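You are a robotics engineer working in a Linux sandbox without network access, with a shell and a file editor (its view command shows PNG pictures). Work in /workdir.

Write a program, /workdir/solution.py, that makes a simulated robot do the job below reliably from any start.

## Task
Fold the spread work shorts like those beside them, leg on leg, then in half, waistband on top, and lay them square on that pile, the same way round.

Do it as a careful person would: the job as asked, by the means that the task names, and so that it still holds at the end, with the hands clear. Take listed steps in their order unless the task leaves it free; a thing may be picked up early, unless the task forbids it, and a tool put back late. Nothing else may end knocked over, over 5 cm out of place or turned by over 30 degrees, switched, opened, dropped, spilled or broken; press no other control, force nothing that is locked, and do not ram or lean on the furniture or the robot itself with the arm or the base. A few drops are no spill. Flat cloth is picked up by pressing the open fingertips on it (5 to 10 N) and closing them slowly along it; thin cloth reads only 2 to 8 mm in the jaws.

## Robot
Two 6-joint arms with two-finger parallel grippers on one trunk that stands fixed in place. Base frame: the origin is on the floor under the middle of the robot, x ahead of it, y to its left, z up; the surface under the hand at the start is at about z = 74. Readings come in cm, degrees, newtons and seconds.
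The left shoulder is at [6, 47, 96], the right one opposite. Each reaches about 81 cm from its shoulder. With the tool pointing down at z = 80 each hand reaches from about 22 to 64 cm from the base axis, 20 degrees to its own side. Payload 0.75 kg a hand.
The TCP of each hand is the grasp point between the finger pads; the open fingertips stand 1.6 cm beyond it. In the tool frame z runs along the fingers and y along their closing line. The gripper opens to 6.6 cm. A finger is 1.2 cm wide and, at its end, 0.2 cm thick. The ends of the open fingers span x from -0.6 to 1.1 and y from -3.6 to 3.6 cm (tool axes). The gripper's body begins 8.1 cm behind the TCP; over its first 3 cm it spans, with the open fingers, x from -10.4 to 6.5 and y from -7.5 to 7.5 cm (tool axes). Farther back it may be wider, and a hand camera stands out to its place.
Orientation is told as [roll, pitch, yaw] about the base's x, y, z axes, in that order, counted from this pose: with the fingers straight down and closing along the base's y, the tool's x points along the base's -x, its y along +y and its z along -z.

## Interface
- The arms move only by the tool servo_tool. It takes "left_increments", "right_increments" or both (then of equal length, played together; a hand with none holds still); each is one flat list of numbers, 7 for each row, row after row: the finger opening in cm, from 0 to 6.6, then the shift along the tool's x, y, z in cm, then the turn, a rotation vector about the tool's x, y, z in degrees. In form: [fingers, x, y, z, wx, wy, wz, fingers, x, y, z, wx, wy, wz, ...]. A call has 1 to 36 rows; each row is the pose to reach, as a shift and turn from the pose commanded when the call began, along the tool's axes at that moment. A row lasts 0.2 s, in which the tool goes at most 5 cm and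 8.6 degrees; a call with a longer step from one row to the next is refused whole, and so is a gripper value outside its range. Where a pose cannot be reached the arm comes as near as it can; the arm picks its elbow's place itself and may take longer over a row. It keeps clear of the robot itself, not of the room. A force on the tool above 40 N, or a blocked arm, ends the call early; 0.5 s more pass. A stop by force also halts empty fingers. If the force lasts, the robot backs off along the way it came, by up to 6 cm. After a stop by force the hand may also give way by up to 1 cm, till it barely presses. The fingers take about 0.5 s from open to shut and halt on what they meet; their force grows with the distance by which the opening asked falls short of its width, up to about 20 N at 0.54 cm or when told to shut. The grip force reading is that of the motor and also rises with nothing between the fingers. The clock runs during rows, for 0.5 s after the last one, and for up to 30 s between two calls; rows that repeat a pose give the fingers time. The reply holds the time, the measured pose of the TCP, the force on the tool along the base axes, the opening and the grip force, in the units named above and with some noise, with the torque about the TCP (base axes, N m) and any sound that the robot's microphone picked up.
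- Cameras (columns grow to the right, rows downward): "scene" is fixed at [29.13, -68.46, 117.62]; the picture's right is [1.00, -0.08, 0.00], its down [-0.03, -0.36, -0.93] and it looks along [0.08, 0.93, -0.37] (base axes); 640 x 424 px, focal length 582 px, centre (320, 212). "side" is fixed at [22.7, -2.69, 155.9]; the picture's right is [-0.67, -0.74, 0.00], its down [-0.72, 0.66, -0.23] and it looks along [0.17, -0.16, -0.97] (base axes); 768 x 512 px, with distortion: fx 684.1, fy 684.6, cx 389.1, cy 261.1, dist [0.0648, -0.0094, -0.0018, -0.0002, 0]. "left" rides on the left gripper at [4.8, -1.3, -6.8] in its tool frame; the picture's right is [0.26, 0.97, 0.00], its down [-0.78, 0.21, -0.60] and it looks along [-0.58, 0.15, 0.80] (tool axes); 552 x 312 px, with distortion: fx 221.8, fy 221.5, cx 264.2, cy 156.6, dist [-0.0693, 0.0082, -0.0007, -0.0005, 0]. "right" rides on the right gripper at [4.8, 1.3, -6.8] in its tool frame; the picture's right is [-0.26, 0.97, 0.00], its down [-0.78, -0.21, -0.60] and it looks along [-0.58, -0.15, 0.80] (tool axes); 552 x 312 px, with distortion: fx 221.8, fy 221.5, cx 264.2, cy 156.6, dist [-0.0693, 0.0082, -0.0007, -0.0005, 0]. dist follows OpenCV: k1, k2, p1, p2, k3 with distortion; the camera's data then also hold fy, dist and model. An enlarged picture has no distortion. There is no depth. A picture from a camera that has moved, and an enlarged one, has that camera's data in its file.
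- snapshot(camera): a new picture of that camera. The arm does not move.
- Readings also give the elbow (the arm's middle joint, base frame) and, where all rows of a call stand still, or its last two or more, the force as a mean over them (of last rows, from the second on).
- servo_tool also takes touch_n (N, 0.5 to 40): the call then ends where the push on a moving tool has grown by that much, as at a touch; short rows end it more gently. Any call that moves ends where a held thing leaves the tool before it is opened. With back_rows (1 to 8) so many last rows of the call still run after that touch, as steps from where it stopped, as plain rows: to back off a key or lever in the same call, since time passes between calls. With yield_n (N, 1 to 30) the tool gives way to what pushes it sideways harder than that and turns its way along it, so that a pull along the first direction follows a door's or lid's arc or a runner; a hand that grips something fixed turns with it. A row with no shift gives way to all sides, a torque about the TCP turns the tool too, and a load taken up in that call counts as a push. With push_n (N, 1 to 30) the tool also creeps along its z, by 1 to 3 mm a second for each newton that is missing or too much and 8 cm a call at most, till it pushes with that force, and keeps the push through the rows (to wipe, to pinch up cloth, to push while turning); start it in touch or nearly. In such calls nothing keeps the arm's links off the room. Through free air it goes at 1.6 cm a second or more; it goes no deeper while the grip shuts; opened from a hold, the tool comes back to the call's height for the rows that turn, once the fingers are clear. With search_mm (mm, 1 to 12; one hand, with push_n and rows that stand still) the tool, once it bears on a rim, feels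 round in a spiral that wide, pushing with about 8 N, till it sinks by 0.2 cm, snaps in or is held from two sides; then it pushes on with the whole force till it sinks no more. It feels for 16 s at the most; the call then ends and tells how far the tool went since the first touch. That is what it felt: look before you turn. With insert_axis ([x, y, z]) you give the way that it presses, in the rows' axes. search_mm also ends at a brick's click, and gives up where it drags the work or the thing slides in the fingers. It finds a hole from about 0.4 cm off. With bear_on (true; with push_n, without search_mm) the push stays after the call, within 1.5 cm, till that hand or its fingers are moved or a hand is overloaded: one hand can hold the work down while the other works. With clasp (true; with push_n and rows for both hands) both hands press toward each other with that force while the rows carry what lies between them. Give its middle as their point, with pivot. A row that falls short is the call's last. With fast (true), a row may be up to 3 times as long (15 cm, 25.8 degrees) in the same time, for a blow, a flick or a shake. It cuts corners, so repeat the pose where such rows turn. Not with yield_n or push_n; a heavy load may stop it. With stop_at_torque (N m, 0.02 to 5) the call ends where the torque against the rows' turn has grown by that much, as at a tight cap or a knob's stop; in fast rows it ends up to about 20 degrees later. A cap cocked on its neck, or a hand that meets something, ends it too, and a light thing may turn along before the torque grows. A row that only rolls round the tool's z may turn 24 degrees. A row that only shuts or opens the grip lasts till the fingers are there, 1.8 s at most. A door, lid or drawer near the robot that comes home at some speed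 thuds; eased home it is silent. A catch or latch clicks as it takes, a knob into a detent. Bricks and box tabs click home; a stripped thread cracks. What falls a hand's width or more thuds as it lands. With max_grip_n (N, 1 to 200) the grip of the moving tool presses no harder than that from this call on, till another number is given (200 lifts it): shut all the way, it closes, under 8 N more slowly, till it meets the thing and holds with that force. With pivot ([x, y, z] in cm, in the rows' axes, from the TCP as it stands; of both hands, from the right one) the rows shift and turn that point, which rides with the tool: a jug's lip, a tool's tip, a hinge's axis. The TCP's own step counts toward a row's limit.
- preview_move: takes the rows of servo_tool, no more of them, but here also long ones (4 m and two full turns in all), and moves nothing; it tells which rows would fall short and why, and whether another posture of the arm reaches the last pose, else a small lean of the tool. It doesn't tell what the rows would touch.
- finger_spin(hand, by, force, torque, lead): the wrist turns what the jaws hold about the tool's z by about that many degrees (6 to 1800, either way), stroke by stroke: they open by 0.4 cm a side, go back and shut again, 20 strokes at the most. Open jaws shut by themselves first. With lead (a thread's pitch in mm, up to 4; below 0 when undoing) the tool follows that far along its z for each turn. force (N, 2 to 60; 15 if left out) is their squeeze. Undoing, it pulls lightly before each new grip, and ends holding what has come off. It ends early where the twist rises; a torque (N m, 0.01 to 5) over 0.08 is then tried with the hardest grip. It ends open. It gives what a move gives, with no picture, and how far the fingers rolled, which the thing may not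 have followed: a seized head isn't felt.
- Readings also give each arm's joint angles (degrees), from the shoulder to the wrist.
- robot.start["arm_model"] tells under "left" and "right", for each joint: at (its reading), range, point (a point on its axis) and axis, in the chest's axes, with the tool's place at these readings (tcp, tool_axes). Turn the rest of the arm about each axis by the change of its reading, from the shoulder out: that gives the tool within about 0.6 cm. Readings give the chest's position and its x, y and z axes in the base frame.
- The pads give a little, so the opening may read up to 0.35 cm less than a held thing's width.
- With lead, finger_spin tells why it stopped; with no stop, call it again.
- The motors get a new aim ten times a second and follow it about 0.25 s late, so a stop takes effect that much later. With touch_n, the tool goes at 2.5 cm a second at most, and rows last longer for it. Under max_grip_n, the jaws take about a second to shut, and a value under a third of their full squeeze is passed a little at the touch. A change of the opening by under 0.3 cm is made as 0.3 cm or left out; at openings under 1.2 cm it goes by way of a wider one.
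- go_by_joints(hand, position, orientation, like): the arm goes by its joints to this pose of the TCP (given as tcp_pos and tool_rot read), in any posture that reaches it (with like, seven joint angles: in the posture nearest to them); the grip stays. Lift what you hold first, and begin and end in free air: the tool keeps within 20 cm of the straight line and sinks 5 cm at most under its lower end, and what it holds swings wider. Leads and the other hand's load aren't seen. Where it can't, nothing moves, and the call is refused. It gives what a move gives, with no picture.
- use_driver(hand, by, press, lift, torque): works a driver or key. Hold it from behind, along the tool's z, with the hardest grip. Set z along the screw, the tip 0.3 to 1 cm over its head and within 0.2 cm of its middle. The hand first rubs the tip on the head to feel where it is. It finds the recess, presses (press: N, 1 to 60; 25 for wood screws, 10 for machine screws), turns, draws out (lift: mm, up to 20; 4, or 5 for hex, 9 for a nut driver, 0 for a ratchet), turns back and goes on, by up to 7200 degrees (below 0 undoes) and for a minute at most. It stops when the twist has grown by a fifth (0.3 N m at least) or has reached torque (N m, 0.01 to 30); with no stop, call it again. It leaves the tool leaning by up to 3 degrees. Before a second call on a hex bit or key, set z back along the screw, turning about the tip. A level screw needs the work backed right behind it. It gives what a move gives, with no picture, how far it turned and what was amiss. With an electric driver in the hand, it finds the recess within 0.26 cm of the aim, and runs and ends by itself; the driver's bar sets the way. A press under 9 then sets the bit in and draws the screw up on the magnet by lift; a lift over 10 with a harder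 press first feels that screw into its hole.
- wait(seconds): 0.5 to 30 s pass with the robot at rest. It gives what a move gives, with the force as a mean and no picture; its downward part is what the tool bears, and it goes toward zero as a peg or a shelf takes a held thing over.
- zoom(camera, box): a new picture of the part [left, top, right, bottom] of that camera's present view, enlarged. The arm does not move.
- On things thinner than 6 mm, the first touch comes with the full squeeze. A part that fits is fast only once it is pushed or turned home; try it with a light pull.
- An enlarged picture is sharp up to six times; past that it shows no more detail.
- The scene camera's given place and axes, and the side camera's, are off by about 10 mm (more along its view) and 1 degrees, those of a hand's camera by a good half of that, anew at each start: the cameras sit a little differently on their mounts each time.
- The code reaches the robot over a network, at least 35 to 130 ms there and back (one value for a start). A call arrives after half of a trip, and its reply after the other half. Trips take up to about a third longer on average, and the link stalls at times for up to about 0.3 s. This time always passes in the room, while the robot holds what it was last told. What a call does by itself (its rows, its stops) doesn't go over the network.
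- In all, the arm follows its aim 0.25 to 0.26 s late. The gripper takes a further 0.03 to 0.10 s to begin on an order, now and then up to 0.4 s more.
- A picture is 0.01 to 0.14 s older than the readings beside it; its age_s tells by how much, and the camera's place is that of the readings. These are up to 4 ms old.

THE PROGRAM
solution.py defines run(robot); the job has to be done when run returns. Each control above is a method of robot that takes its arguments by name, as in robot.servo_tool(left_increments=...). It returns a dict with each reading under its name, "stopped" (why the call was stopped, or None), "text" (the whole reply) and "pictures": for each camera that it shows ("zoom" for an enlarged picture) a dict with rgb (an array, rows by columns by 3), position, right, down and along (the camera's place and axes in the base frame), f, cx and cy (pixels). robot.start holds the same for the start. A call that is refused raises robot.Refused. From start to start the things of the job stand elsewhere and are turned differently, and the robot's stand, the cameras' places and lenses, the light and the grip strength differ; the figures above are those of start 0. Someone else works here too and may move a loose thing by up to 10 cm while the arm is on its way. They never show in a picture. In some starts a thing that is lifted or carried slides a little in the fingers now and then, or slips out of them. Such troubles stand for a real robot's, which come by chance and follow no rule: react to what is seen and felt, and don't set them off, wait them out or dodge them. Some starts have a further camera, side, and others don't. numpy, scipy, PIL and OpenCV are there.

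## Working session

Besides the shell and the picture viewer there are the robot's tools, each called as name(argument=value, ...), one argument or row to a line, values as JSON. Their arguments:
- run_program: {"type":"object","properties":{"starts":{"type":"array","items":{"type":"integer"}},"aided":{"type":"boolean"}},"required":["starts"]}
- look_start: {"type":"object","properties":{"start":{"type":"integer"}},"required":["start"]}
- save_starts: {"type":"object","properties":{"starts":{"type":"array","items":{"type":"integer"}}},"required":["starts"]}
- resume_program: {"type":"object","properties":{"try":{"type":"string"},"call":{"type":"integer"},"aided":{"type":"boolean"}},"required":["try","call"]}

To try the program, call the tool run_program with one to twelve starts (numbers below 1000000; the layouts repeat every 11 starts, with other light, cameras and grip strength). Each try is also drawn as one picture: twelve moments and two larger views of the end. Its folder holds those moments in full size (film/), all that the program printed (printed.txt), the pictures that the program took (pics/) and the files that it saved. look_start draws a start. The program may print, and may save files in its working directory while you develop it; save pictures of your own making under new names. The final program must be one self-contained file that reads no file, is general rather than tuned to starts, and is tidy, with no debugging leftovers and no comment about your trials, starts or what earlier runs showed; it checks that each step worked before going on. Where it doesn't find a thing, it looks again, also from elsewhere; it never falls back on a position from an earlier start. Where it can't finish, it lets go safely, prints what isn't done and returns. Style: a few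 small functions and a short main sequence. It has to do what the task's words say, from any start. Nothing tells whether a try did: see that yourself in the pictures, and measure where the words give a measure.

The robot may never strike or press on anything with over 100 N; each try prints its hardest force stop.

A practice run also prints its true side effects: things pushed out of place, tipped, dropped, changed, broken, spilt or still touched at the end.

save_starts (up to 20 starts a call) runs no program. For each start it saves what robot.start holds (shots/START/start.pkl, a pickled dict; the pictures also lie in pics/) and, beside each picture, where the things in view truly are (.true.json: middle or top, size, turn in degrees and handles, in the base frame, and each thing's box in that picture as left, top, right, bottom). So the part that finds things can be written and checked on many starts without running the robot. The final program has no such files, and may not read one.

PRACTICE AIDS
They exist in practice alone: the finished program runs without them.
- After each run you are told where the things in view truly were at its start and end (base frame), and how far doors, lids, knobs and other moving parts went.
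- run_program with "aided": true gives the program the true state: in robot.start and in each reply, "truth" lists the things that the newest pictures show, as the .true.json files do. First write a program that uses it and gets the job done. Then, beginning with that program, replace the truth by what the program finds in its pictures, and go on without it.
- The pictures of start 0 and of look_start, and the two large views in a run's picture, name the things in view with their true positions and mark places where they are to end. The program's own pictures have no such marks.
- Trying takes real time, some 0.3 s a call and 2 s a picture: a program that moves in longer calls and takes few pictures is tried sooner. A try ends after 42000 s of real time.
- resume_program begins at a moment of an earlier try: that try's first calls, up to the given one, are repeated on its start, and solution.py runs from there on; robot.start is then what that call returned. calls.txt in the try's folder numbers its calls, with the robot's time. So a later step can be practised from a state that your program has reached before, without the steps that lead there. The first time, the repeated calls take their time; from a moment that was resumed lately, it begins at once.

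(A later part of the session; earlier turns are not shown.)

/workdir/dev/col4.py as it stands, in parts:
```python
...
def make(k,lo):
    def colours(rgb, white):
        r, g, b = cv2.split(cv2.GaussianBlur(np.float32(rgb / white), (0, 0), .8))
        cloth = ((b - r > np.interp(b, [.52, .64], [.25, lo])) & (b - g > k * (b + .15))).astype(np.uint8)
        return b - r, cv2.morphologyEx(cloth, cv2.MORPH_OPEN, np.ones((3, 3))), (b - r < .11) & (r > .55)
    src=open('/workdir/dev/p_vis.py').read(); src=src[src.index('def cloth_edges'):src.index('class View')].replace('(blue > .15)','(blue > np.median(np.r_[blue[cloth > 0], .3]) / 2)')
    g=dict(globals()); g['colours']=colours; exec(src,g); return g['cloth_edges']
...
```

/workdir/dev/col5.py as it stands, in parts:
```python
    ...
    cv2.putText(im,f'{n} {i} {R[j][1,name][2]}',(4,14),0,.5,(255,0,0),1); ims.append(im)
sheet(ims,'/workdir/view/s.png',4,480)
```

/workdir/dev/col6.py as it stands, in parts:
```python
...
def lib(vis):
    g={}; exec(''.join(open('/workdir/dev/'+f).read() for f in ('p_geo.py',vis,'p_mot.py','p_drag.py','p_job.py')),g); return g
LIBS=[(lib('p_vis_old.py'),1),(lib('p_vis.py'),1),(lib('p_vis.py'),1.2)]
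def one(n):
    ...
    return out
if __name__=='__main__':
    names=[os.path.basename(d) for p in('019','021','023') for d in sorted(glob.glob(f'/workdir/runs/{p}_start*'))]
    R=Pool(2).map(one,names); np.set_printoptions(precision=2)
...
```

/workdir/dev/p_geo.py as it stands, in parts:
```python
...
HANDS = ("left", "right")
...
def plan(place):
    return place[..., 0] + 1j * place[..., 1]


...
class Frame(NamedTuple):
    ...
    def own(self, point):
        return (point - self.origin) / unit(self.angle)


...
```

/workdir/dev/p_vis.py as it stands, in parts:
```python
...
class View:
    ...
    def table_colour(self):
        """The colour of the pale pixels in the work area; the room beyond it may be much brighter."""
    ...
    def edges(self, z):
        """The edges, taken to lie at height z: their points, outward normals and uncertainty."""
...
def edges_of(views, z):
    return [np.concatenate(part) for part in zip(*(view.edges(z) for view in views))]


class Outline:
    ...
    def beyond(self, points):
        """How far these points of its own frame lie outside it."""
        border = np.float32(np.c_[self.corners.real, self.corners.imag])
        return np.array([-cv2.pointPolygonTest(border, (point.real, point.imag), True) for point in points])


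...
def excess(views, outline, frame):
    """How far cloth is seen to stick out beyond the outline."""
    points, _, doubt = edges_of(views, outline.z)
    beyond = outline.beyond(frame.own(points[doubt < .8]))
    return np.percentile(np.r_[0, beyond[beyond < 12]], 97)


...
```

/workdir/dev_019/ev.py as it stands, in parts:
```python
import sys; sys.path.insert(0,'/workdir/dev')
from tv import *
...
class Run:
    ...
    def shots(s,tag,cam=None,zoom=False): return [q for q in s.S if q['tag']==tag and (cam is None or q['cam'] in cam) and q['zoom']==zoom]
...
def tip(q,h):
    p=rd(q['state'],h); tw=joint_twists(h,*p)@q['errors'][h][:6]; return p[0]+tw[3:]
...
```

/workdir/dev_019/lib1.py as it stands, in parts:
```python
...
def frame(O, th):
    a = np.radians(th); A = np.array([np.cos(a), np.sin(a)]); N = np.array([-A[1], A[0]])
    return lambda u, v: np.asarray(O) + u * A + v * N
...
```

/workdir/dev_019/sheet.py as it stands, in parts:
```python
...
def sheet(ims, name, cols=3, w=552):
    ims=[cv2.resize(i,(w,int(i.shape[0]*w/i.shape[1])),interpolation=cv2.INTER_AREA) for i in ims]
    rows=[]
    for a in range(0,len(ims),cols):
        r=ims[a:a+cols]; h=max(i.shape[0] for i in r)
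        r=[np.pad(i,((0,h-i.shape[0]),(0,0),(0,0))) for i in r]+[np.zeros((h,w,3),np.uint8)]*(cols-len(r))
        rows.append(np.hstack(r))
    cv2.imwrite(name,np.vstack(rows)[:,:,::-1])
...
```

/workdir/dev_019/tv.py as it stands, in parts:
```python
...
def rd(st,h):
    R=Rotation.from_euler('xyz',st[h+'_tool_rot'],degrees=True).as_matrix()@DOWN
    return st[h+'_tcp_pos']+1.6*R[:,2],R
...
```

```bash
cd /workdir; cat dev/p_mot.py dev/p_drag.py dev/p_job.py
```

```text
# ---------------------------------------------------------------- moving

def sagged(hand, pose, sign):
    """Where the soft joints bring a commanded pose (sign 1), or the command that ends at a pose (-1)."""
    tip, axes = pose
    arm = plan(tip - SHOULDER[hand])
    out = arm / abs(arm)
    return tip - sign * xyz(out * .02 * (abs(arm) - 20), .022 * (abs(arm) - 20)), rotation(xyz(1j * out) * sign) @ axes


def within_reach(hand, place, axes):
    """The TCP command, drawn in toward the shoulder if the arm is too short for it."""
    short = .3 - slack(hand, place + TCP_TO_TIP * axes[:, 2], axes)
    return place - xyz(unit(outward(hand, plan(place)))) * max(0., 1.2 * short), axes


def raised(pose, shift):
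    return pose[0] + (UP * shift if np.isscalar(shift) else shift), pose[1]


class Rig:
    """The robot, with its readings and commands corrected for the errors of its joints."""

    def __init__(self, robot):
        self.robot, self.reading = robot, robot.start
        self.errors = {hand: np.zeros(12) for hand in HANDS}
        self.opening = dict.fromkeys(HANDS, OPEN)
        self.pressed = dict.fromkeys(HANDS, 0.)

    def read_pose(self, hand):
        axes = Rotation.from_euler("xyz", self.reading[hand + "_tool_rot"], degrees=True).as_matrix() @ DOWN
        return self.reading[hand + "_tcp_pos"] + TCP_TO_TIP * axes[:, 2], axes

    def corrected(self, hand, pose, sign):
        twist = sign * joint_twists(hand, *pose) @ self.errors[hand][:6]
        return pose[0] + twist[3:], rotation(twist[:3]) @ pose[1]

    def pose(self, hand):
        return self.corrected(hand, self.read_pose(hand), 1)

    def point(self, hand):
        return plan(self.pose(hand)[0])

    def gap(self, hand):
        return self.reading[hand + "_finger_gap"]

    def command(self, hand, pose):
        """The TCP command that brings the fingertips to this pose."""
        tip, axes = sagged(hand, self.corrected(hand, pose, -1), -1)
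        return tip - TCP_TO_TIP * axes[:, 2], axes

    def rows(self, ways, step):
        """Each hand's commands, from the present one on, cut into rows that the arms can follow together."""
        rows = {}
        for hand in ways:
            place, axes = self.command(hand, self.pose(hand))
            rows[hand] = [(place + self.pressed[hand] * axes[:, 2], axes, self.opening[hand])]
        for k in range(max(map(len, ways.values()))):
            legs = {}
            for hand, way in ways.items():
                goal, (place, axes, opening) = way[min(k, len(way) - 1)], rows[hand][-1]
                to_place, to_axes = within_reach(hand, *self.command(hand, goal[:2]))
                legs[hand] = place, axes, to_place - place, turn_of(to_axes @ axes.T), (*goal[2:], opening)[0]
            count = 1 + int(max(max(np.linalg.norm(shift) / step, np.linalg.norm(turn) / 8)
                                for _, _, shift, turn, _ in legs.values()))
            for hand, (place, axes, shift, turn, opening) in legs.items():
                rows[hand] += [(*within_reach(hand, place + shift * s, rotation(turn * s) @ axes), opening)
                               for s in np.arange(1, count + 1) / count]
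        return rows

    def move(self, step=4.3, push=None, **ways):
        """Lead hands through lists of poses, each with a finger opening if that is to change.

        With push, the fingertips press on what is under them. Tells whether the move ran to its end.
        """
        if push:
            self.pressed.update(dict.fromkeys(ways, 0.))
        rows = self.rows(ways, step)
        for first in range(0, max(map(len, rows.values())) - 1, 36):
            call = {"push_n": push} if push else {}
            for hand, ((start, frame, _), *rest) in ((hand, rows[hand][first:first + 37]) for hand in ways):
                call[hand + "_increments"] = [float(value) for place, axes, opening in rest for value in
                                              (opening, *frame.T @ (place - start), *turn_of(frame.T @ axes))]
                self.opening[hand] = rest[-1][2]
            self.reading = self.robot.servo_tool(**call)
            whole = not self.reading["stopped"] and "short by" not in self.reading["text"]
            self.pressed.update(dict.fromkeys(ways, 1.2 if push and whole else 0.))
            if not whole:
                return False
        return True

    def settle(self, **goals):
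        """Take up what is left between the hands and their goals."""
        for _ in range(2):
            if all(np.linalg.norm(self.pose(hand)[0] - goal[0]) < .4 for hand, goal in goals.items()):
                return
            self.move(**{hand: [goal] for hand, goal in goals.items()})

    def look(self, hand):
        return View(hand, self.robot.snapshot(camera=hand)["pictures"][hand], self.read_pose(hand), self.errors)


def touch_down(rig, spots, opening):
    """Bring open fingertips just over their spots; gives the poses from which they creep onto them."""
    hover = {hand: raised(spot, 1.4) for hand, spot in spots.items()}
    ways = {}
    for hand, spot in spots.items():
        tip, axes = rig.pose(hand)
        ways[hand] = [(xyz(plan(tip), max(tip[2], spot[0][2] + 6)), axes, opening),
                      raised(spot, 6), raised(spot, 3.5), raised(spot, 2.2)]
    rig.move(**ways)
    rig.move(**{hand: [pose] for hand, pose in hover.items()})
    return {hand: (tip - axes[:, 2] * (rig.pose(hand)[0][2] - tip[2]) / -axes[2, 2], axes)
            for hand, (tip, axes) in spots.items()}


def pinch(rig, spots, opening, push, drift=0j):
    """Press the open fingertips on the cloth and close them along it, shifting by drift meanwhile."""
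    starts = touch_down(rig, spots, opening)
    closing = np.r_[np.zeros(5), np.linspace(0, 1, 7), 1, 1]
    rig.move(push=push, **{hand: [(*raised(start, xyz(drift * s)), opening * (1 - s)) for s in closing]
                           for hand, start in starts.items()})
    for _ in range(2):
        gap = max(map(rig.gap, spots))
        if gap > 1.2:
            rest = {hand: [(*rig.pose(hand), rig.gap(hand) * s) for s in (1, 1, .5, 0, 0)] for hand in spots}
            rig.move(push=push if gap > 2.5 else None, **rest)


def let_go(rig, *hands):
    """Open the fingers where they are and rise clear of the cloth."""
    poses = {hand: rig.pose(hand) for hand in hands}
    rig.move(**{hand: [(*pose, max(3.5, rig.opening[hand]))] * 3 + [(*raised(pose, 3), OPEN), raised(pose, 9)]
                for hand, pose in poses.items()})


def search(rig, outline, guess, least, radius=12., swing=16, pile=None, **lookouts):
    """Find an outline near the guess from lookouts (point, height, target), and from beside them if need be.

    Gives its frame and the views; least is the share of it that has to be seen, apart from the pile.
    """
    for shift in (0, 7, 7j, -7j):
        poses = {hand: viewpoint(hand, point + shift, z + abs(shift) / 2, target)
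                 for hand, (point, z, target) in lookouts.items()}
        ways = {hand: [raised(rig.pose(hand), max(0., 83 - rig.pose(hand)[0][2])), pose]
                for hand, pose in poses.items() if np.linalg.norm(rig.pose(hand)[0] - pose[0]) > 2}
        if ways:
            rig.move(**ways)
        views = [rig.look(hand).omit(pile) if pile else rig.look(hand) for hand in lookouts]
        frame, share = find(views, outline, guess, radius, swing)
        if share > least:
            return frame, views
    raise Trouble(f"could not find {outline.name}")
# ---------------------------------------------------------------- dragging
# The folded shorts trail after the corner that the right hand holds. In their frame about that
# corner, the diagonal is the place of the opposite one, where the centre fold meets the waistband.

def bearing_points(diagonal):
    """Where the folded shorts bear on their ground, as seen from the held corner."""
    grid = (np.arange(2, 48, 4)[:, None] + 1j * np.arange(2, 32, 4)).ravel()
    grid = grid[SPREAD.beyond(grid) < 0]
    return abs(grid.real - 19.7) - 1j * grid.imag + .65 * diagonal - 21.6 + 7.3j


def trail(paths, angle, bearing, pile):
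    """The shorts' heading at each point of these paths (rows) when their corner is led along them.

    At each step they turn so that friction takes the least work; the pile holds harder than the
    table, and the cloth near the hand is lifted off both.
    """
    angles = [np.full(len(paths), float(angle))]
    load = 1 + np.tanh((abs(bearing) - 17.5) / 3)
    for here, there in zip(paths.T[:-1], paths.T[1:]):
        move, turn = (there - here)[:, None], np.zeros(len(paths))
        for _ in range(6):
            arms = bearing * unit(angles[-1] + np.degrees(turn) / 2)[:, None]
            over = pile.own(arms + (here + there)[:, None] / 2)
            on_pile = (1 + np.tanh((15.3 - abs(over.real)) / 4)) * (1 + np.tanh((17.3 - abs(over.imag)) / 4))
            drag = load * (1 + 1.5 * on_pile) / (abs(move + 1j * turn[:, None] * arms) + .05 * abs(move) + 1e-6)
            turn = -(drag * (move / (1j * arms)).real * abs(arms) ** 2).sum(1) / (drag * abs(arms) ** 2).sum(1)
        angles.append(angles[-1] + np.degrees(turn))
    return np.array(angles).T


def plan_drag(held, diagonal, bearing, pile):
    """A curve for the held corner that leaves the shorts square on the pile, and their headings along it.

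    The corner may only pull: led toward either of its edges, it would buckle the cloth.
    """
    goal = Frame(pile(complex(13.3 - diagonal.real, 2.4 - diagonal.imag / 2)), pile.angle + .5)
    corners = np.array([0, diagonal.real, diagonal, 1j * diagonal.imag])
    span = goal.origin - held.origin
    s = np.linspace(0, 1, int(abs(span) / 2.2) + 5)
    knots, spread = span * np.array([1 / 3, 2 / 3, 1]), np.array([.4 * abs(span), .4 * abs(span), 1.5])
    random = np.random.default_rng(0)
    for _ in range(8):
        tried = knots + spread * np.r_[[[0, 0, 0]], plan(random.normal(size=(80, 3, 2)))]
        paths = held.origin + tried @ [3 * s * (1 - s) ** 2, 3 * s ** 2 * (1 - s), s ** 3]
        angles = trail(paths, held.angle, bearing, pile)
        steps = np.diff(paths) / unit((angles[:, 1:] + angles[:, :-1]) / 2)
        miss = abs(paths[:, -1:] + corners * unit(angles[:, -1:]) - goal(corners)).max(1)
        buckling = np.maximum(0, (steps[..., None] / unit(np.array([90, 112, 17]))).real) @ [2, .5, .5]
        beyond = np.maximum(0, abs(paths - plan(SHOULDER["right"])) - 68) + np.maximum(0, 26 - paths.real)
        skew = abs(angles[:, [-1, -5]] - goal.angle) @ [.4, .2 * (abs(span) > 15)]
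        best = (2.5 * miss + skew + (buckling + .08 * abs(steps)).sum(1) + beyond.sum(1)).argmin()
        knots, spread = tried[best], .65 * spread
    return paths[best], angles[best]
# ---------------------------------------------------------------- the job

# Lookouts for the hands' cameras: point, height and, where it is fixed, the point looked at.
SURVEY = [(30 + 26j, 112, 46 + 10j), (48 + 40j, 104, 42 + 8j), (28 + 20j, 92, 50 + 16j),
          (54 + 24j, 97, 50 + 2j), (36 + 44j, 96, 52 + 22j)]
WATCH = (42 - 20j, 104, 47 + 8j)
DRAG_WATCH = (38 + 2j, 110)
# Jaw readings with nothing in them, and with a whole pleat of a corner rather than its bare tip.
EMPTY, PLEAT = .06, .27
# In the frame of the spread shorts: where the held pleats of waistband and hem are laid down,
# and where the hands take the half fold.
WAIST_GOAL, HEM_GOAL = 45.3 - 13.8j, 3 - 27.7j
GRASP = {"left": 20.5 - 5.3j, "right": 20.05 - 25.8j}
# The folded shorts from the corner that the right hand holds to the opposite one.
DIAGONAL = 25 + 24.5j


def survey(rig):
    """Look at the spread shorts from many sides, to find them and the errors of both arms."""
    for _ in range(3):
        views = [rig.look(hand) for hand in HANDS]
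        for point, z, target in SURVEY:
            rig.move(left=[viewpoint("left", point, z, target)],
                     right=[viewpoint("right", point.conjugate(), z, target.conjugate())])
            views += [rig.look(hand) for hand in HANDS]
        shorts, agreement = calibrate(views, SPREAD, vote(views, SPREAD, Frame(23, 0), 30, 32), rig.errors)
        if agreement > .88 and align(views, SPREAD, shorts)[1] > .7:
            return shorts
        rig.errors.update({hand: np.zeros(12) for hand in HANDS})
    raise Trouble("could not find the spread shorts")


def find_spread(rig, guess):
    return search(rig, SPREAD, guess, .5, left=(guess(21 + 15j), 100, guess(34 + 9j)), right=WATCH)[0]


def out_of_reach(shorts):
    """By how much the left hand falls short of the far waist corner, or comes too near the robot at the hem."""
    return max(abs(shorts(46 - 14j) - plan(SHOULDER["left"])) - 72.5, 22.5 - shorts(2 - 30j).real)


def slide_into_reach(rig, shorts):
    """Slide the shorts under the fingertips to where the left hand reaches all their corners."""
    for attempt in range(4):
        if out_of_reach(shorts) < attempt / 2:
            return shorts
        goal = Frame(np.clip(shorts.origin.real, 22.5, 23.5) + 27.5j, 0.)
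        shift = goal(25.5) - shorts(25.5)
        # A pull in line with their middle does not turn them.
        spot = 25.5 + 18 * (1j + np.clip(np.cos(np.angle(shift / unit(shorts.angle))) - shorts.angle / 25, -.3, .3))
        tip, axes = touch_down(rig, {"left": reach("left", shorts(spot), TABLE_Z, -60, level=True)}, OPEN)["left"]
        shift = goal(spot) - shorts(spot)
        rig.move(push=4, step=2.8, left=[(tip, axes)] * 6 + [(tip + xyz(shift + unit(heading(shift))), axes)])
        rig.move(left=[raised(rig.pose("left"), 8)])
        shorts = find_spread(rig, goal)
    if out_of_reach(shorts) > 2:
        raise Trouble("could not slide the shorts into reach")
    return shorts


def take_corner(rig, corner, inward, least):
    """Pinch a corner with the left hand and lift it a little; gives the hand's yaw, or None if it has too little."""
    middle = corner + 3.5 * inward
    yaw = outward("left", middle)
    yaw += wrap(heading(inward) - 90 - yaw, 180)
    axes = reach("left", corner, TABLE_Z, yaw, level=True)[1]
    pinch(rig, {"left": (xyz(middle, TABLE_Z), axes)}, 4.2, 10, 2.1 * inward)
    rig.move(left=[raised(rig.pose("left"), 3.5)] * 2)
    if rig.gap("left") > least:
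        return yaw
    let_go(rig, "left")


def carry_over(rig, yaw, goal, z, goal_yaw, height, lean=0.):
    """Carry the held corner in an arc to the goal; tells whether it is still held there."""
    start, way = rig.pose("left")[0], []
    for phase in np.linspace(0, np.pi, 15)[1:]:
        s = (1 - np.cos(phase)) / 2
        turned = yaw + (goal_yaw - yaw) * s
        tip, axes = reach("left", plan(start) + (goal - plan(start)) * s,
                          start[2] + (z - start[2]) * s + height * np.sin(phase), turned)
        way.append((tip, rotation(xyz(1j * unit(turned)) * lean * s) @ axes))
    rig.move(left=way)
    if rig.gap("left") > EMPTY:
        rig.settle(left=way[-1])
    return rig.gap("left") > EMPTY


def lay_waist_over(rig, shorts):
    """Lay the left corner of the waistband on the right one."""
    for least in (PLEAT, PLEAT, EMPTY):
        corner = shorts(WAIST)
        yaw = take_corner(rig, corner, unit(shorts.angle - 127), least)
        if yaw is not None:
            shorts = search(rig, LOWER_LEG, shorts, .45, right=WATCH)[0]
            held = abs(shorts(WAIST) - corner) < 5 and carry_over(rig, yaw, shorts(WAIST_GOAL), 77.3, -28, 10)
            let_go(rig, "left")
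            if held:
                return shorts
        shorts = find_spread(rig, shorts)
    raise Trouble("could not keep hold of the waistband")


def lay_hem_over(rig, shorts):
    """Lay the left hem taut on the right one, and brush the pinched corner out."""
    guess = Frame(shorts(24 + 25j) - HEM * unit(shorts.angle - 47), shorts.angle - 47)
    for least in (PLEAT, PLEAT, EMPTY):
        leg = search(rig, LOOSE_LEG, guess, .55, swing=24, left=(shorts(14 + 12j), 100, shorts(25 + 12j)))[0]
        yaw = take_corner(rig, leg(HEM), unit(leg.angle - 53), least)
        if yaw is None:
            continue
        shorts = search(rig, LOWER_LEG, shorts, .45, right=WATCH)[0]
        goal = shorts(HEM_GOAL)
        if carry_over(rig, yaw, complex(max(goal.real, 22.5), goal.imag), 76.8, -15, 14.5, lean=13):
            tip, axes = rig.pose("left")
            stroke = [(xyz(plan(tip) - 1j * way, z), axes) for way, z in ((2.5, 76.2), (5, 75.6), (10, 75.6), (10, 85))]
            rig.move(step=2.7, left=[(tip, axes, OPEN)] * 2 + stroke)
            return shorts
        let_go(rig, "left")
    raise Trouble("could not keep hold of the hem")


def check_leg_on_leg(rig, shorts, leeway=4):
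    """Make sure that the legs lie on each other; gives their known place, or the seen one beyond the leeway."""
    seen, views = search(rig, LEG_ON_LEG, shorts, .4, left=(shorts(14 + 6j), 102, shorts(25 - 8j)), right=WATCH)
    if excess(views, LEG_ON_LEG, seen) > 5.5:
        raise Trouble("the legs do not lie on each other")
    return shorts if abs(seen(20 - 15j) - shorts(20 - 15j)) < leeway else seen


def find_pile(rig):
    pile = search(rig, PILE, Frame(47 - 50j, 0), .45, 26, 32, right=(28 - 48j, 108, 48 - 48j))[0]
    return search(rig, PILE, pile, .65, right=(pile(-9), 106, pile(0)))[0]


def holding(line, z, width):
    """Both hands' poses on the half fold, the left hand at the line's origin.

    They never twist about the closing line, which would work the cloth out of the jaws.
    """
    places = {"left": (line(0), line.angle - 90), "right": (line(-1j * width), line.angle + 90)}
    return {hand: leaning(hand, xyz(point, z), tool(yaw, 25, yaw), line.angle) for hand, (point, yaw) in places.items()}


def line_through(left, right):
    return Frame(left, heading(left - right) - 90), abs(left - right)


def move_fold(rig, way, width, **how):
    poses = [holding(line, z, width) for line, z in way]
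    rig.move(**{hand: [pose[hand] for pose in poses] for hand in HANDS}, **how)


def held_by_both(rig):
    return min(map(rig.gap, HANDS))


def take_half_fold(rig, shorts):
    """Pinch both legs at the half fold with both hands and lift it a little; gives its line and width."""
    for least in (.45, .35, EMPTY):
        line, width = line_through(*(shorts(GRASP[hand]) for hand in HANDS))
        move_fold(rig, [(line, 90)], width)
        pinch(rig, holding(line, TABLE_Z + .3, width), OPEN, 10)
        line, width = line_through(*map(rig.point, HANDS))
        if held_by_both(rig) > least:
            move_fold(rig, [(line, 78), (line, 81)], width - .2)
        thickness = held_by_both(rig)
        if thickness > least:
            return line, width - .2
        move_fold(rig, [(line, 76)], width)
        let_go(rig, *HANDS)
        # A hand with one leg only leaves a ridge, which is taken again; an empty one calls for a new look.
        if thickness < EMPTY:
            shorts = check_leg_on_leg(rig, shorts, 0)
    raise Trouble("could not pinch the half fold")


def fold_in_half(rig, shorts):
    """Lift the shorts by the half fold and lay them down waistband up; the right hand holds on."""
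    line, width = take_half_fold(rig, shorts)
    end, out, top = Frame(38.5 + 12j, 7.), 20.5, 94.5
    move_fold(rig, [(Frame(line(.5 * (z - 81)), line.angle), z) for z in np.linspace(81, top, 8)[1:]], width)
    move_fold(rig, [(Frame(end(out), end.angle), top)] * 2, width, step=3)
    move_fold(rig, [(Frame(end(out * s), end.angle), np.interp(s, [.08, 1], [77.5, top]))
                    for s in np.linspace(1, 0, 17)[1:]], width)
    if held_by_both(rig) < EMPTY:
        raise Trouble("the shorts slipped out of a hand while being folded in half")
    let_go(rig, "left")
    held = Frame(rig.point("right"), end.angle)
    packet = search(rig, PACKET, Frame(held(DIAGONAL), end.angle), .5, 5, left=(held(6 + 46j), 104, held(16 + 18j)))[0]
    if abs(packet(-DIAGONAL) - held.origin) > 6:
        raise Trouble("the shorts are not folded in half")
    return packet


def dragging(point, z, angle):
    """The right hand's pose on the packet's corner; close to its own base it leans clear of it."""
    return reach("right", point, z, angle + 90, np.interp(abs(point - plan(SHOULDER["right"])), [21, 30], [-10, 10]))


def drag_along(rig, poses, target):
    """Lead the held corner through the poses while the left hand turns its camera to the target."""
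    (tip, axes), (to_tip, to_axes) = rig.pose("left"), viewpoint("left", *DRAG_WATCH, target)
    rig.move(right=poses, left=[(tip + (to_tip - tip) * s, rotation(turn_of(to_axes @ axes.T) * s) @ axes)
                                for s in np.linspace(0, 1, len(poses) + 1)[1:]])


def packet_swing(view, held, diagonal, pile):
    """The folded shorts' heading about the held corner, and the factor by which they reach farther from it.

    Both are judged by their edges beside the pile.
    """
    points, normals, doubt = view.omit(pile).edges(PACKET.z)
    points = view.ground(view.rays, PACKET.z + np.interp(off_pile(pile, points), [0, 7.5], [3, 0]))
    points, normals = points[doubt < .8], normals[doubt < .8]

    def score(candidate):
        angle, stretch = candidate
        frame = Frame(held.origin + stretch * diagonal * unit(angle), angle)
        good, index = PACKET.pair(frame, points, normals, 3)
        fit = np.exp(-PACKET.misfit(frame, points[good], index) ** 2).sum()
        return fit - ((angle - held.angle) / 10) ** 2 - ((stretch - .98) / .03) ** 2

    return max(product(held.angle + np.arange(-20, 20.1, .5), np.arange(.93, 1.12, .01)), key=score)


def steer(rig, packet, pile):
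    """Draw the held corner to its place in stages, and correct the course after each by what is seen.

    If the corner slips out, gives about where the shorts were left.
    """
    held = Frame(rig.point("right"), packet.angle)
    diagonal = first_diagonal = held.own(packet.origin)
    bearing = bearing_points(diagonal)
    for rest in (36, 21, 10, 0):
        path, angles = plan_drag(held, diagonal, bearing, pile)
        ahead = np.r_[np.cumsum(abs(np.diff(path))[::-1])[::-1], 0]
        stop = np.argmin(abs(ahead - rest))
        if not stop:
            continue
        poses = list(map(dragging, path, np.interp(ahead, [0, 14], [79.8, 82]), angles))
        drag_along(rig, poses[1:stop + 1], Frame(path[stop], angles[stop])(15 + 15j))
        if rig.gap("right") < EMPTY:
            return Frame(path[stop // 2] + diagonal * unit(angles[stop // 2]), angles[stop // 2])
        if rest:
            path[stop] = rig.point("right")
            expected = Frame(path[stop], trail(path[None, :stop + 1], held.angle, bearing, pile)[0, -1])
            angle, stretch = packet_swing(rig.look("left"), expected, first_diagonal, pile)
            held, diagonal = Frame(path[stop], angle), first_diagonal * max(1, stretch + .015)
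            bearing = bearing * unit(.7 * np.clip(expected.angle - angle, -5, 5))
    rig.settle(right=dragging(path[-1], 79.3, angles[-1]))


def drag_onto_pile(rig, packet, pile):
    """Draw the folded shorts onto the pile, and take their corner again if it slips out."""
    for _ in range(3):
        lost = steer(rig, packet, pile)
        let_go(rig, "right")
        if lost is None:
            return
        packet = search(rig, PACKET, lost, .4, 20, 24, pile, left=(*DRAG_WATCH, lost(-DIAGONAL / 2)))[0]
        corner = packet(1j - DIAGONAL)
        ground = np.interp(off_pile(pile, corner), [0, 5], [PILE_Z, TABLE_Z])
        pinch(rig, {"right": dragging(corner, ground + 1, packet.angle)}, OPEN, 9)
        # The pinch gathers the cloth toward the hand.
        packet = Frame(packet(-1 - 1j), packet.angle)
    raise Trouble("the folded shorts kept slipping out of the hand")


def check_pile(rig, pile):
    seen, views = search(rig, PILE, pile, .3, 6, 8, right=(pile(-12), 109, pile(-5)))
    if excess(views, PILE, seen) > 4:
        raise Trouble("the shorts do not lie square on the pile")


def run(robot):
    rig = Rig(robot)
    undone = ["fold the shorts leg on leg", "fold them in half", "lay them square on the pile"]
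    try:
        shorts = slide_into_reach(rig, survey(rig))
        shorts = lay_hem_over(rig, lay_waist_over(rig, shorts))
        shorts = check_leg_on_leg(rig, shorts)
        undone.pop(0)
        pile = find_pile(rig)
        packet = fold_in_half(rig, shorts)
        undone.pop(0)
        drag_onto_pile(rig, packet, pile)
        check_pile(rig, pile)
    except (Trouble, robot.Refused) as trouble:
        print(f"Not done: {', '.join(undone)} ({trouble})")
        for hand in HANDS:
            if rig.opening[hand] < OPEN or rig.pose(hand)[0][2] < 85:
                let_go(rig, hand)
```

```bash
cd /workdir; cat > dev/col7.py <<'EOF'
import sys,os; sys.path.insert(0,'/workdir/dev')
from ev import *
from multiprocessing import Pool
def lib(vis):
    g={}; exec(''.join(open('/workdir/dev/'+f).read() for f in ('p_geo.py',vis,'p_mot.py','p_drag.py','p_job.py')),g); return g
g=lib('p_vis.py')
def one(n):
    r=Run(n); F=g['Frame']; E={h:np.zeros(12) for h in HANDS}
    def V(Q): return [g['View'](q['cam'],q['pic'],rd(q['state'],q['cam']),E) for q in Q]
    def S(tag,cam=HANDS): return V(r.shots(tag,cam))
    v=S('survey')[:12]; s,a=g['calibrate'](v,g['SPREAD'],g['vote'](v,g['SPREAD'],F(23,0),30,32),E)
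    v=S('slide_into_reach')[-2:]
    if v: s=g['find'](v,g['SPREAD'],F(23+27.5j,0))[0]
    s=g['find'](S('lay_hem_over',['right'])[-1:],g['LOWER_LEG'],s)[0]
    v=S('check_leg_on_leg')[-2:]; f=g['find'](v,g['LEG_ON_LEG'],s)[0]; ex=g['excess'](v,g['LEG_ON_LEG'],f)
    ims=[]
    for w in v:
        im=w.picture['rgb'].copy(); pts,_,d=w.edges(74.3); pts=pts[d<.8]; b=g['LEG_ON_LEG'].beyond(f.own(pts))
        rays=w.rays[d<.8]; px=cv2.projectPoints(rays,np.zeros(3),np.zeros(3),w.lens,w.dist)[0][:,0]
        for p,bb in zip(px,b): cv2.circle(im,(int(p[0]),int(p[1])),1,(255,0,0) if 2<bb<12 else (0,255,0) if bb<=2 else (255,255,0),-1)
        cv2.putText(im,f'{n} {ex:.1f}',(4,14),0,.5,(255,0,0),1); ims.append(im)
    return ex,n,ims
if __name__=='__main__':
    names=[os.path.basename(d) for p in('019','021','023') for d in sorted(glob.glob(f'/workdir/runs/{p}_start*'))]
    R=sorted(Pool(2).map(one,names),key=lambda x:-x[0]); print([(round(e,1),n) for e,n,_ in R])
    sheet([i for _,_,ims in R[:4] for i in ims],'/workdir/view/s.png',2,700)
EOF
OMP_NUM_THREADS=1 python3 dev/col7.py
```

```text
[(np.float64(5.6), '019_start206'), (np.float64(5.1), '021_start219'), (np.float64(4.7), '019_start211'), (np.float64(1.8), '021_start218'), (np.float64(1.7), '023_start228'), (np.float64(1.7), '019_start210'), (np.float64(1.7), '021_start221'), (np.float64(1.7), '023_start231'), (np.float64(1.7), '019_start208'), (np.float64(1.7), '019_start204'), (np.float64(1.7), '023_start226'), (np.float64(1.7), '021_start222'), (np.float64(1.6), '023_start227'), (np.float64(1.6), '023_start229'), (np.float64(1.6), '023_start224'), (np.float64(1.5), '021_start220'), (np.float64(1.5), '021_start215'), (np.float64(1.5), '021_start217'), (np.float64(1.5), '019_start207'), (np.float64(1.4), '023_start234'),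 (np.float64(1.4), '021_start223'), (np.float64(1.4), '019_start205'), (np.float64(1.4), '019_start201'), (np.float64(1.4), '021_start212'), (np.float64(1.4), '023_start225'), (np.float64(1.3), '021_start214'), (np.float64(1.3), '023_start235'), (np.float64(1.3), '023_start232'), (np.float64(1.2), '023_start233'), (np.float64(1.2), '021_start216'), (np.float64(1.2), '019_start202'), (np.float64(1.1), '019_start209'), (np.float64(1.1), '019_start200'), (np.float64(1.1), '019_start203'), (np.float64(1.0), '023_start230'), (np.float64(1.0), '021_start213')]
```

View /workdir/view/s.png

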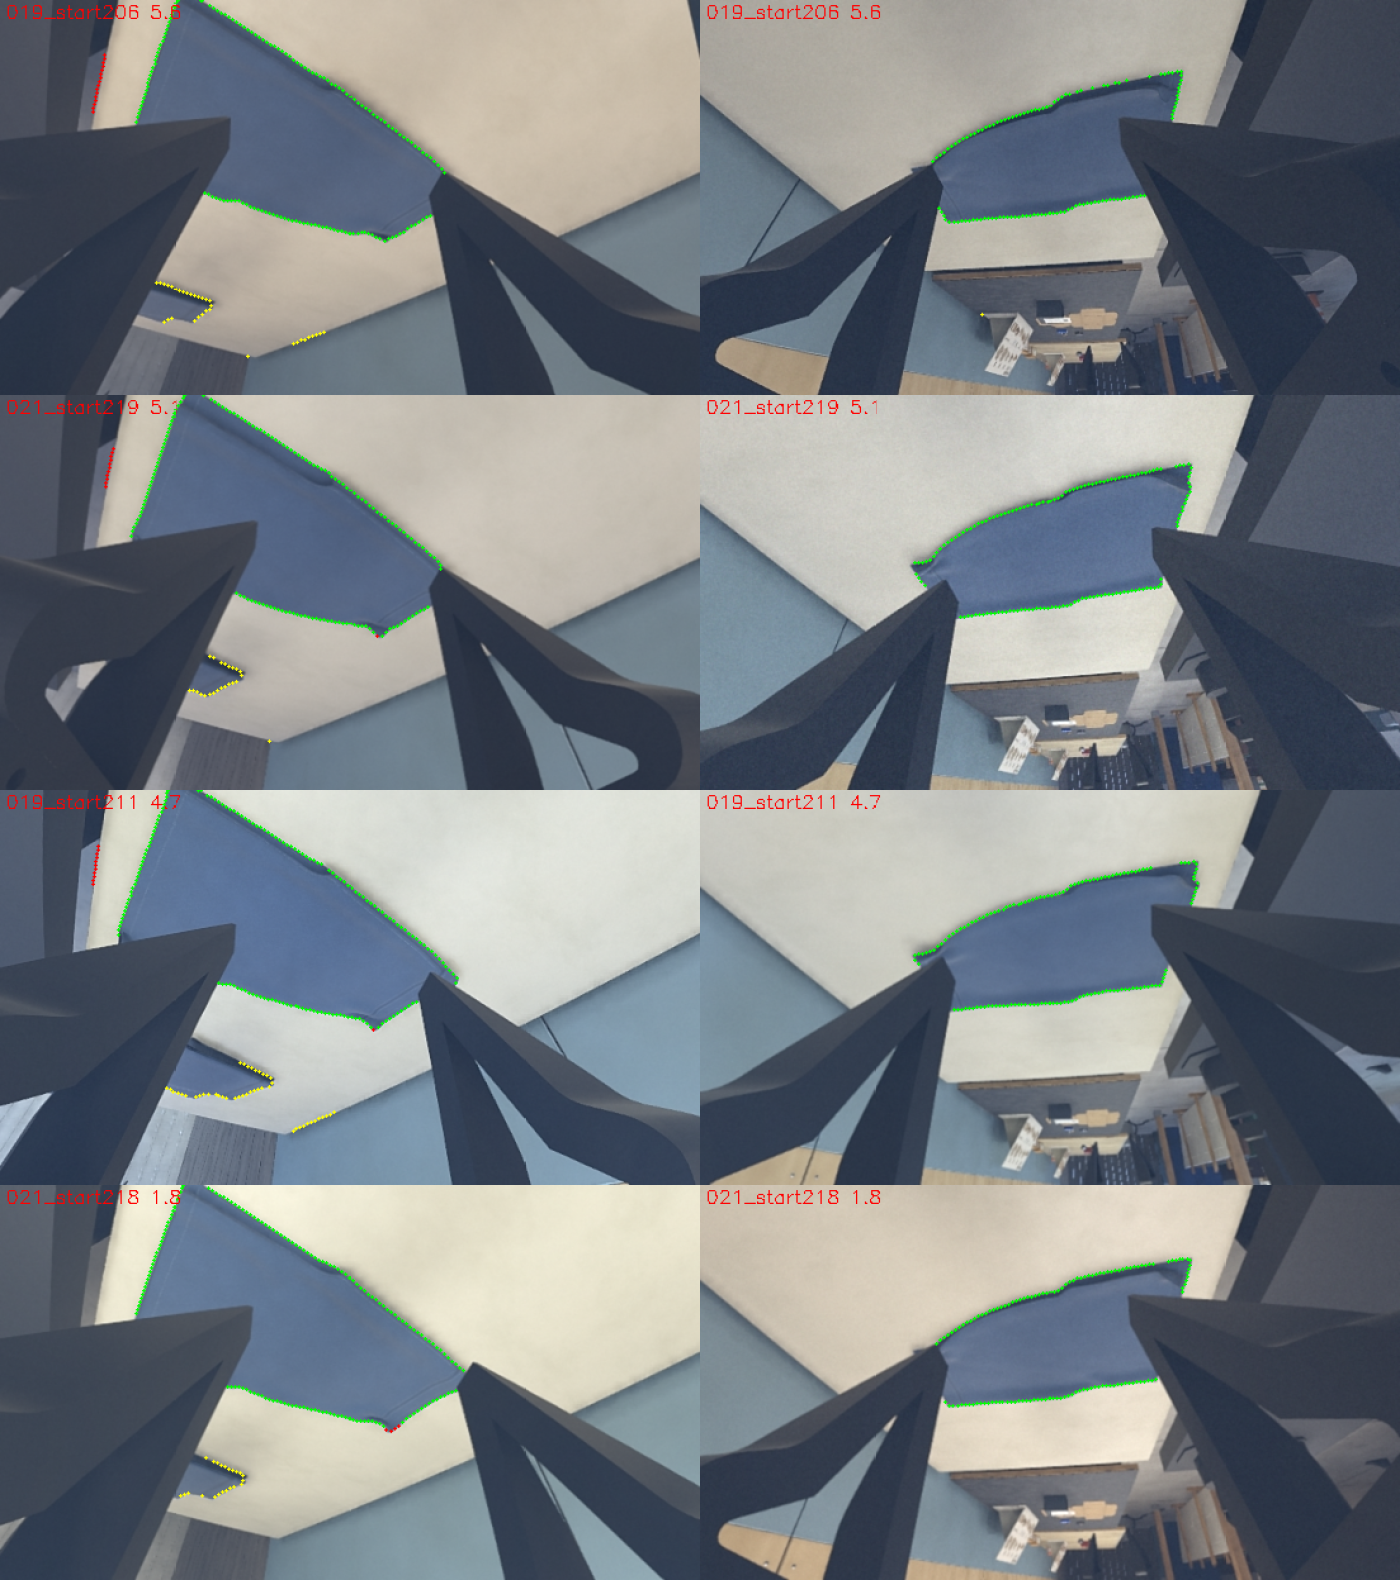

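```bash
cd /workdir; python3 - <<'EOF'
p='dev/p_vis.py'; s=open(p).read()
old='''    """How far cloth is seen to stick out beyond the outline."""
    points, _, doubt = edges_of(views, outline.z)
    beyond = outline.beyond(frame.own(points[doubt < .8]))
'''
new='''    """How far cloth is seen to stick out beyond the outline; edges that face it belong to other things."""
    points, normals, doubt = edges_of(views, outline.z)
    facing_away = ((points - frame(outline.points.mean())) / normals).real > 0
    beyond = outline.beyond(frame.own(points[facing_away & (doubt < .8)]))
'''
assert old in s; open(p,'w').write(s.replace(old,new))
EOF
OMP_NUM_THREADS=1 python3 dev/col6.py
```

```text
agree .88       | [0.95 0.98 0.99] | [0.95 0.98 0.98] d (-0.01+0.01j) max 0.1 ang 0.2 | [0.95 0.97 0.98] d (0.05+0.01j) max 0.2 ang 0.1
survey .7       | [0.87 1.   1.  ] | [0.96 1.   1.  ] d (-0.01+0.01j) max 0.1 ang 0.2 | [0.92 1.   1.  ] d (0.05+0.01j) max 0.2 ang 0.1
spread .5       | [0.57 0.7  0.88] | [0.68 0.8  0.88] d -0.01j max 0.1 ang 0.3 | [0.48 0.74 0.88] d (0.02+0.05j) max 0.6 ang 2.0
leg1 .45        | [0.56 0.73 0.84] | [0.65 0.73 0.84] d (-0.01+0.01j) max 0.1 ang 0.2 | [0.14 0.73 0.82] d (-0.2+0.06j) max 9.9 ang 5.2
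loose .55       | [0.84 0.88 0.95] | [0.84 0.88 0.91] d (-0+0.01j) max 0.2 ang 0.4 | [0.78 0.88 0.95] d (0.02+0.01j) max 0.2 ang 0.3
leg2 .45        | [0.49 0.65 0.75] | [0.56 0.67 0.77] d (-0.01+0.01j) max 0.1 ang 0.2 | [0.22 0.67 0.77] d (0.05+0.06j) max 0.3 ang 0.2
lol .4          | [0.71 0.85 0.96] | [0.79 0.91 0.96] d (-0.08-0.03j) max 0.6 ang 1.1 | [0.75 0.91 0.96] d (-0.01+0j) max 0.6 ang 0.8
lol excess 5.5  | [1.05 1.44 1.81] | [0.95 1.4  1.82] d (-0.01+0.01j) max 0.1 ang 0.2 | [0.9  1.39 1.87] d (0.05+0.06j) max 0.3 ang 0.2
pile1 .45       | [0.6  0.89 1.  ] | [0.62 0.89 1.  ] d (-0.03+0.02j) max 0.2 ang 0.4 | [0.63 0.88 1.  ] d (-0.06-0.01j) max 1.1 ang 0.7
pile2 .65       | [0.82 0.94 1.  ] | [0.83 0.94 1.02] d (-0+0.01j) max 0.1 ang 0.3 | [0.87 0.94 1.02] d (0.02-0.02j) max 0.2 ang 0.2
packet .5       | [0.77 1.03 1.03] | [0.92 1.03 1.03] d (-0.01+0.01j) max 0.4 ang 1.2 | [0.1  1.03 1.03] d (0.06+0.02j) max 0.7 ang 1.1
end .3          | [0.47 0.6  0.73] | [0.47 0.58 0.76] d (-0.14-0.01j) max 2.9 ang 11.8 | [0.4  0.58 0.76] d (-0.05-0.05j) max 1.8 ang 7.0
end excess 4    | [1.68 2.62 4.23] | [1.65 2.66 4.04] d (-0+0.01j) max 0.1 ang 0.3 | [1.76 2.64 4.02] d (0.02-0.02j) max 0.2 ang 0.2
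```

```bash
cd /workdir; cat > dev/col8.py <<'EOF'
import sys,os; sys.path.insert(0,'/workdir/dev')
from ev import *
from multiprocessing import Pool
def lib(vis):
    g={}; exec(''.join(open('/workdir/dev/'+f).read() for f in ('p_geo.py',vis,'p_mot.py','p_drag.py','p_job.py')),g); return g
g=lib('p_vis.py'); GAIN=float(sys.argv[1])
def one(n):
    r=Run(n); F=g['Frame']; E={h:np.zeros(12) for h in HANDS}
    def V(Q,gain=1): return [g['View'](q['cam'],dict(q['pic'],rgb=np.uint8(np.clip(q['pic']['rgb']*float(gain),0,255))),rd(q['state'],q['cam']),E) for q in Q]
    def S(tag,cam=HANDS,gain=1): return V(r.shots(tag,cam),gain)
    v=S('survey')[:12]; s,a=g['calibrate'](v,g['SPREAD'],g['vote'](v,g['SPREAD'],F(23,0),30,32),E)
    v=S('slide_into_reach')[-2:]
    if v: s=g['find'](v,g['SPREAD'],F(23+27.5j,0))[0]
    out=[]
    q=r.shots('fold_in_half',['left'])[-1]; b=plan(tip(q,'right'))
    for v,o,guess,rad in ((S('lay_waist_over',['right'],GAIN)[-1:],'LOWER_LEG',s,12),(V([q],GAIN),'PACKET',F(F(b,7)(25+24.5j),7),5)):
        f,sh=g['find'](v,g[o],guess,rad); w=v[0]
        im=w.picture['rgb'].copy(); pts,_,d=w.edges(74.3); wh=w.table_colour()
        _,cl,tb=g['colours'](im,wh)
        if len(pts):
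          px=cv2.projectPoints(w.rays,np.zeros(3),np.zeros(3),w.lens,w.dist)[0][:,0]
          for p in px: cv2.circle(im,(int(p[0]),int(p[1])),1,(255,0,0),-1)
        cv2.putText(im,f'{n} {sh:.2f} {wh}',(4,14),0,.5,(255,0,0),1); out.append((sh,n,im,np.uint8(np.dstack([cl*255,tb*255,cl*0]))))
    return out
if __name__=='__main__':
    names=[os.path.basename(d) for p in('019','021','023') for d in sorted(glob.glob(f'/workdir/runs/{p}_start*'))]
    R=sorted([x for o in Pool(2).map(one,names) for x in o],key=lambda x:x[0]); print([(round(float(e[0]),2),e[1]) for e in R[:12]])
    sheet([i for e in R[:4] for i in e[2:]],'/workdir/view/s.png',2,600)
EOF
OMP_NUM_THREADS=1 python3 dev/col8.py 1.2
```

```text
[(0.1, '023_start233'), (0.14, '023_start233'), (0.56, '019_start203'), (0.67, '019_start204'), (0.67, '023_start228'), (0.67, '023_start227'), (0.7, '019_start206'), (0.7, '021_start215'), (0.7, '021_start218'), (0.72, '019_start201'), (0.72, '019_start208'), (0.72, '023_start229')]
```

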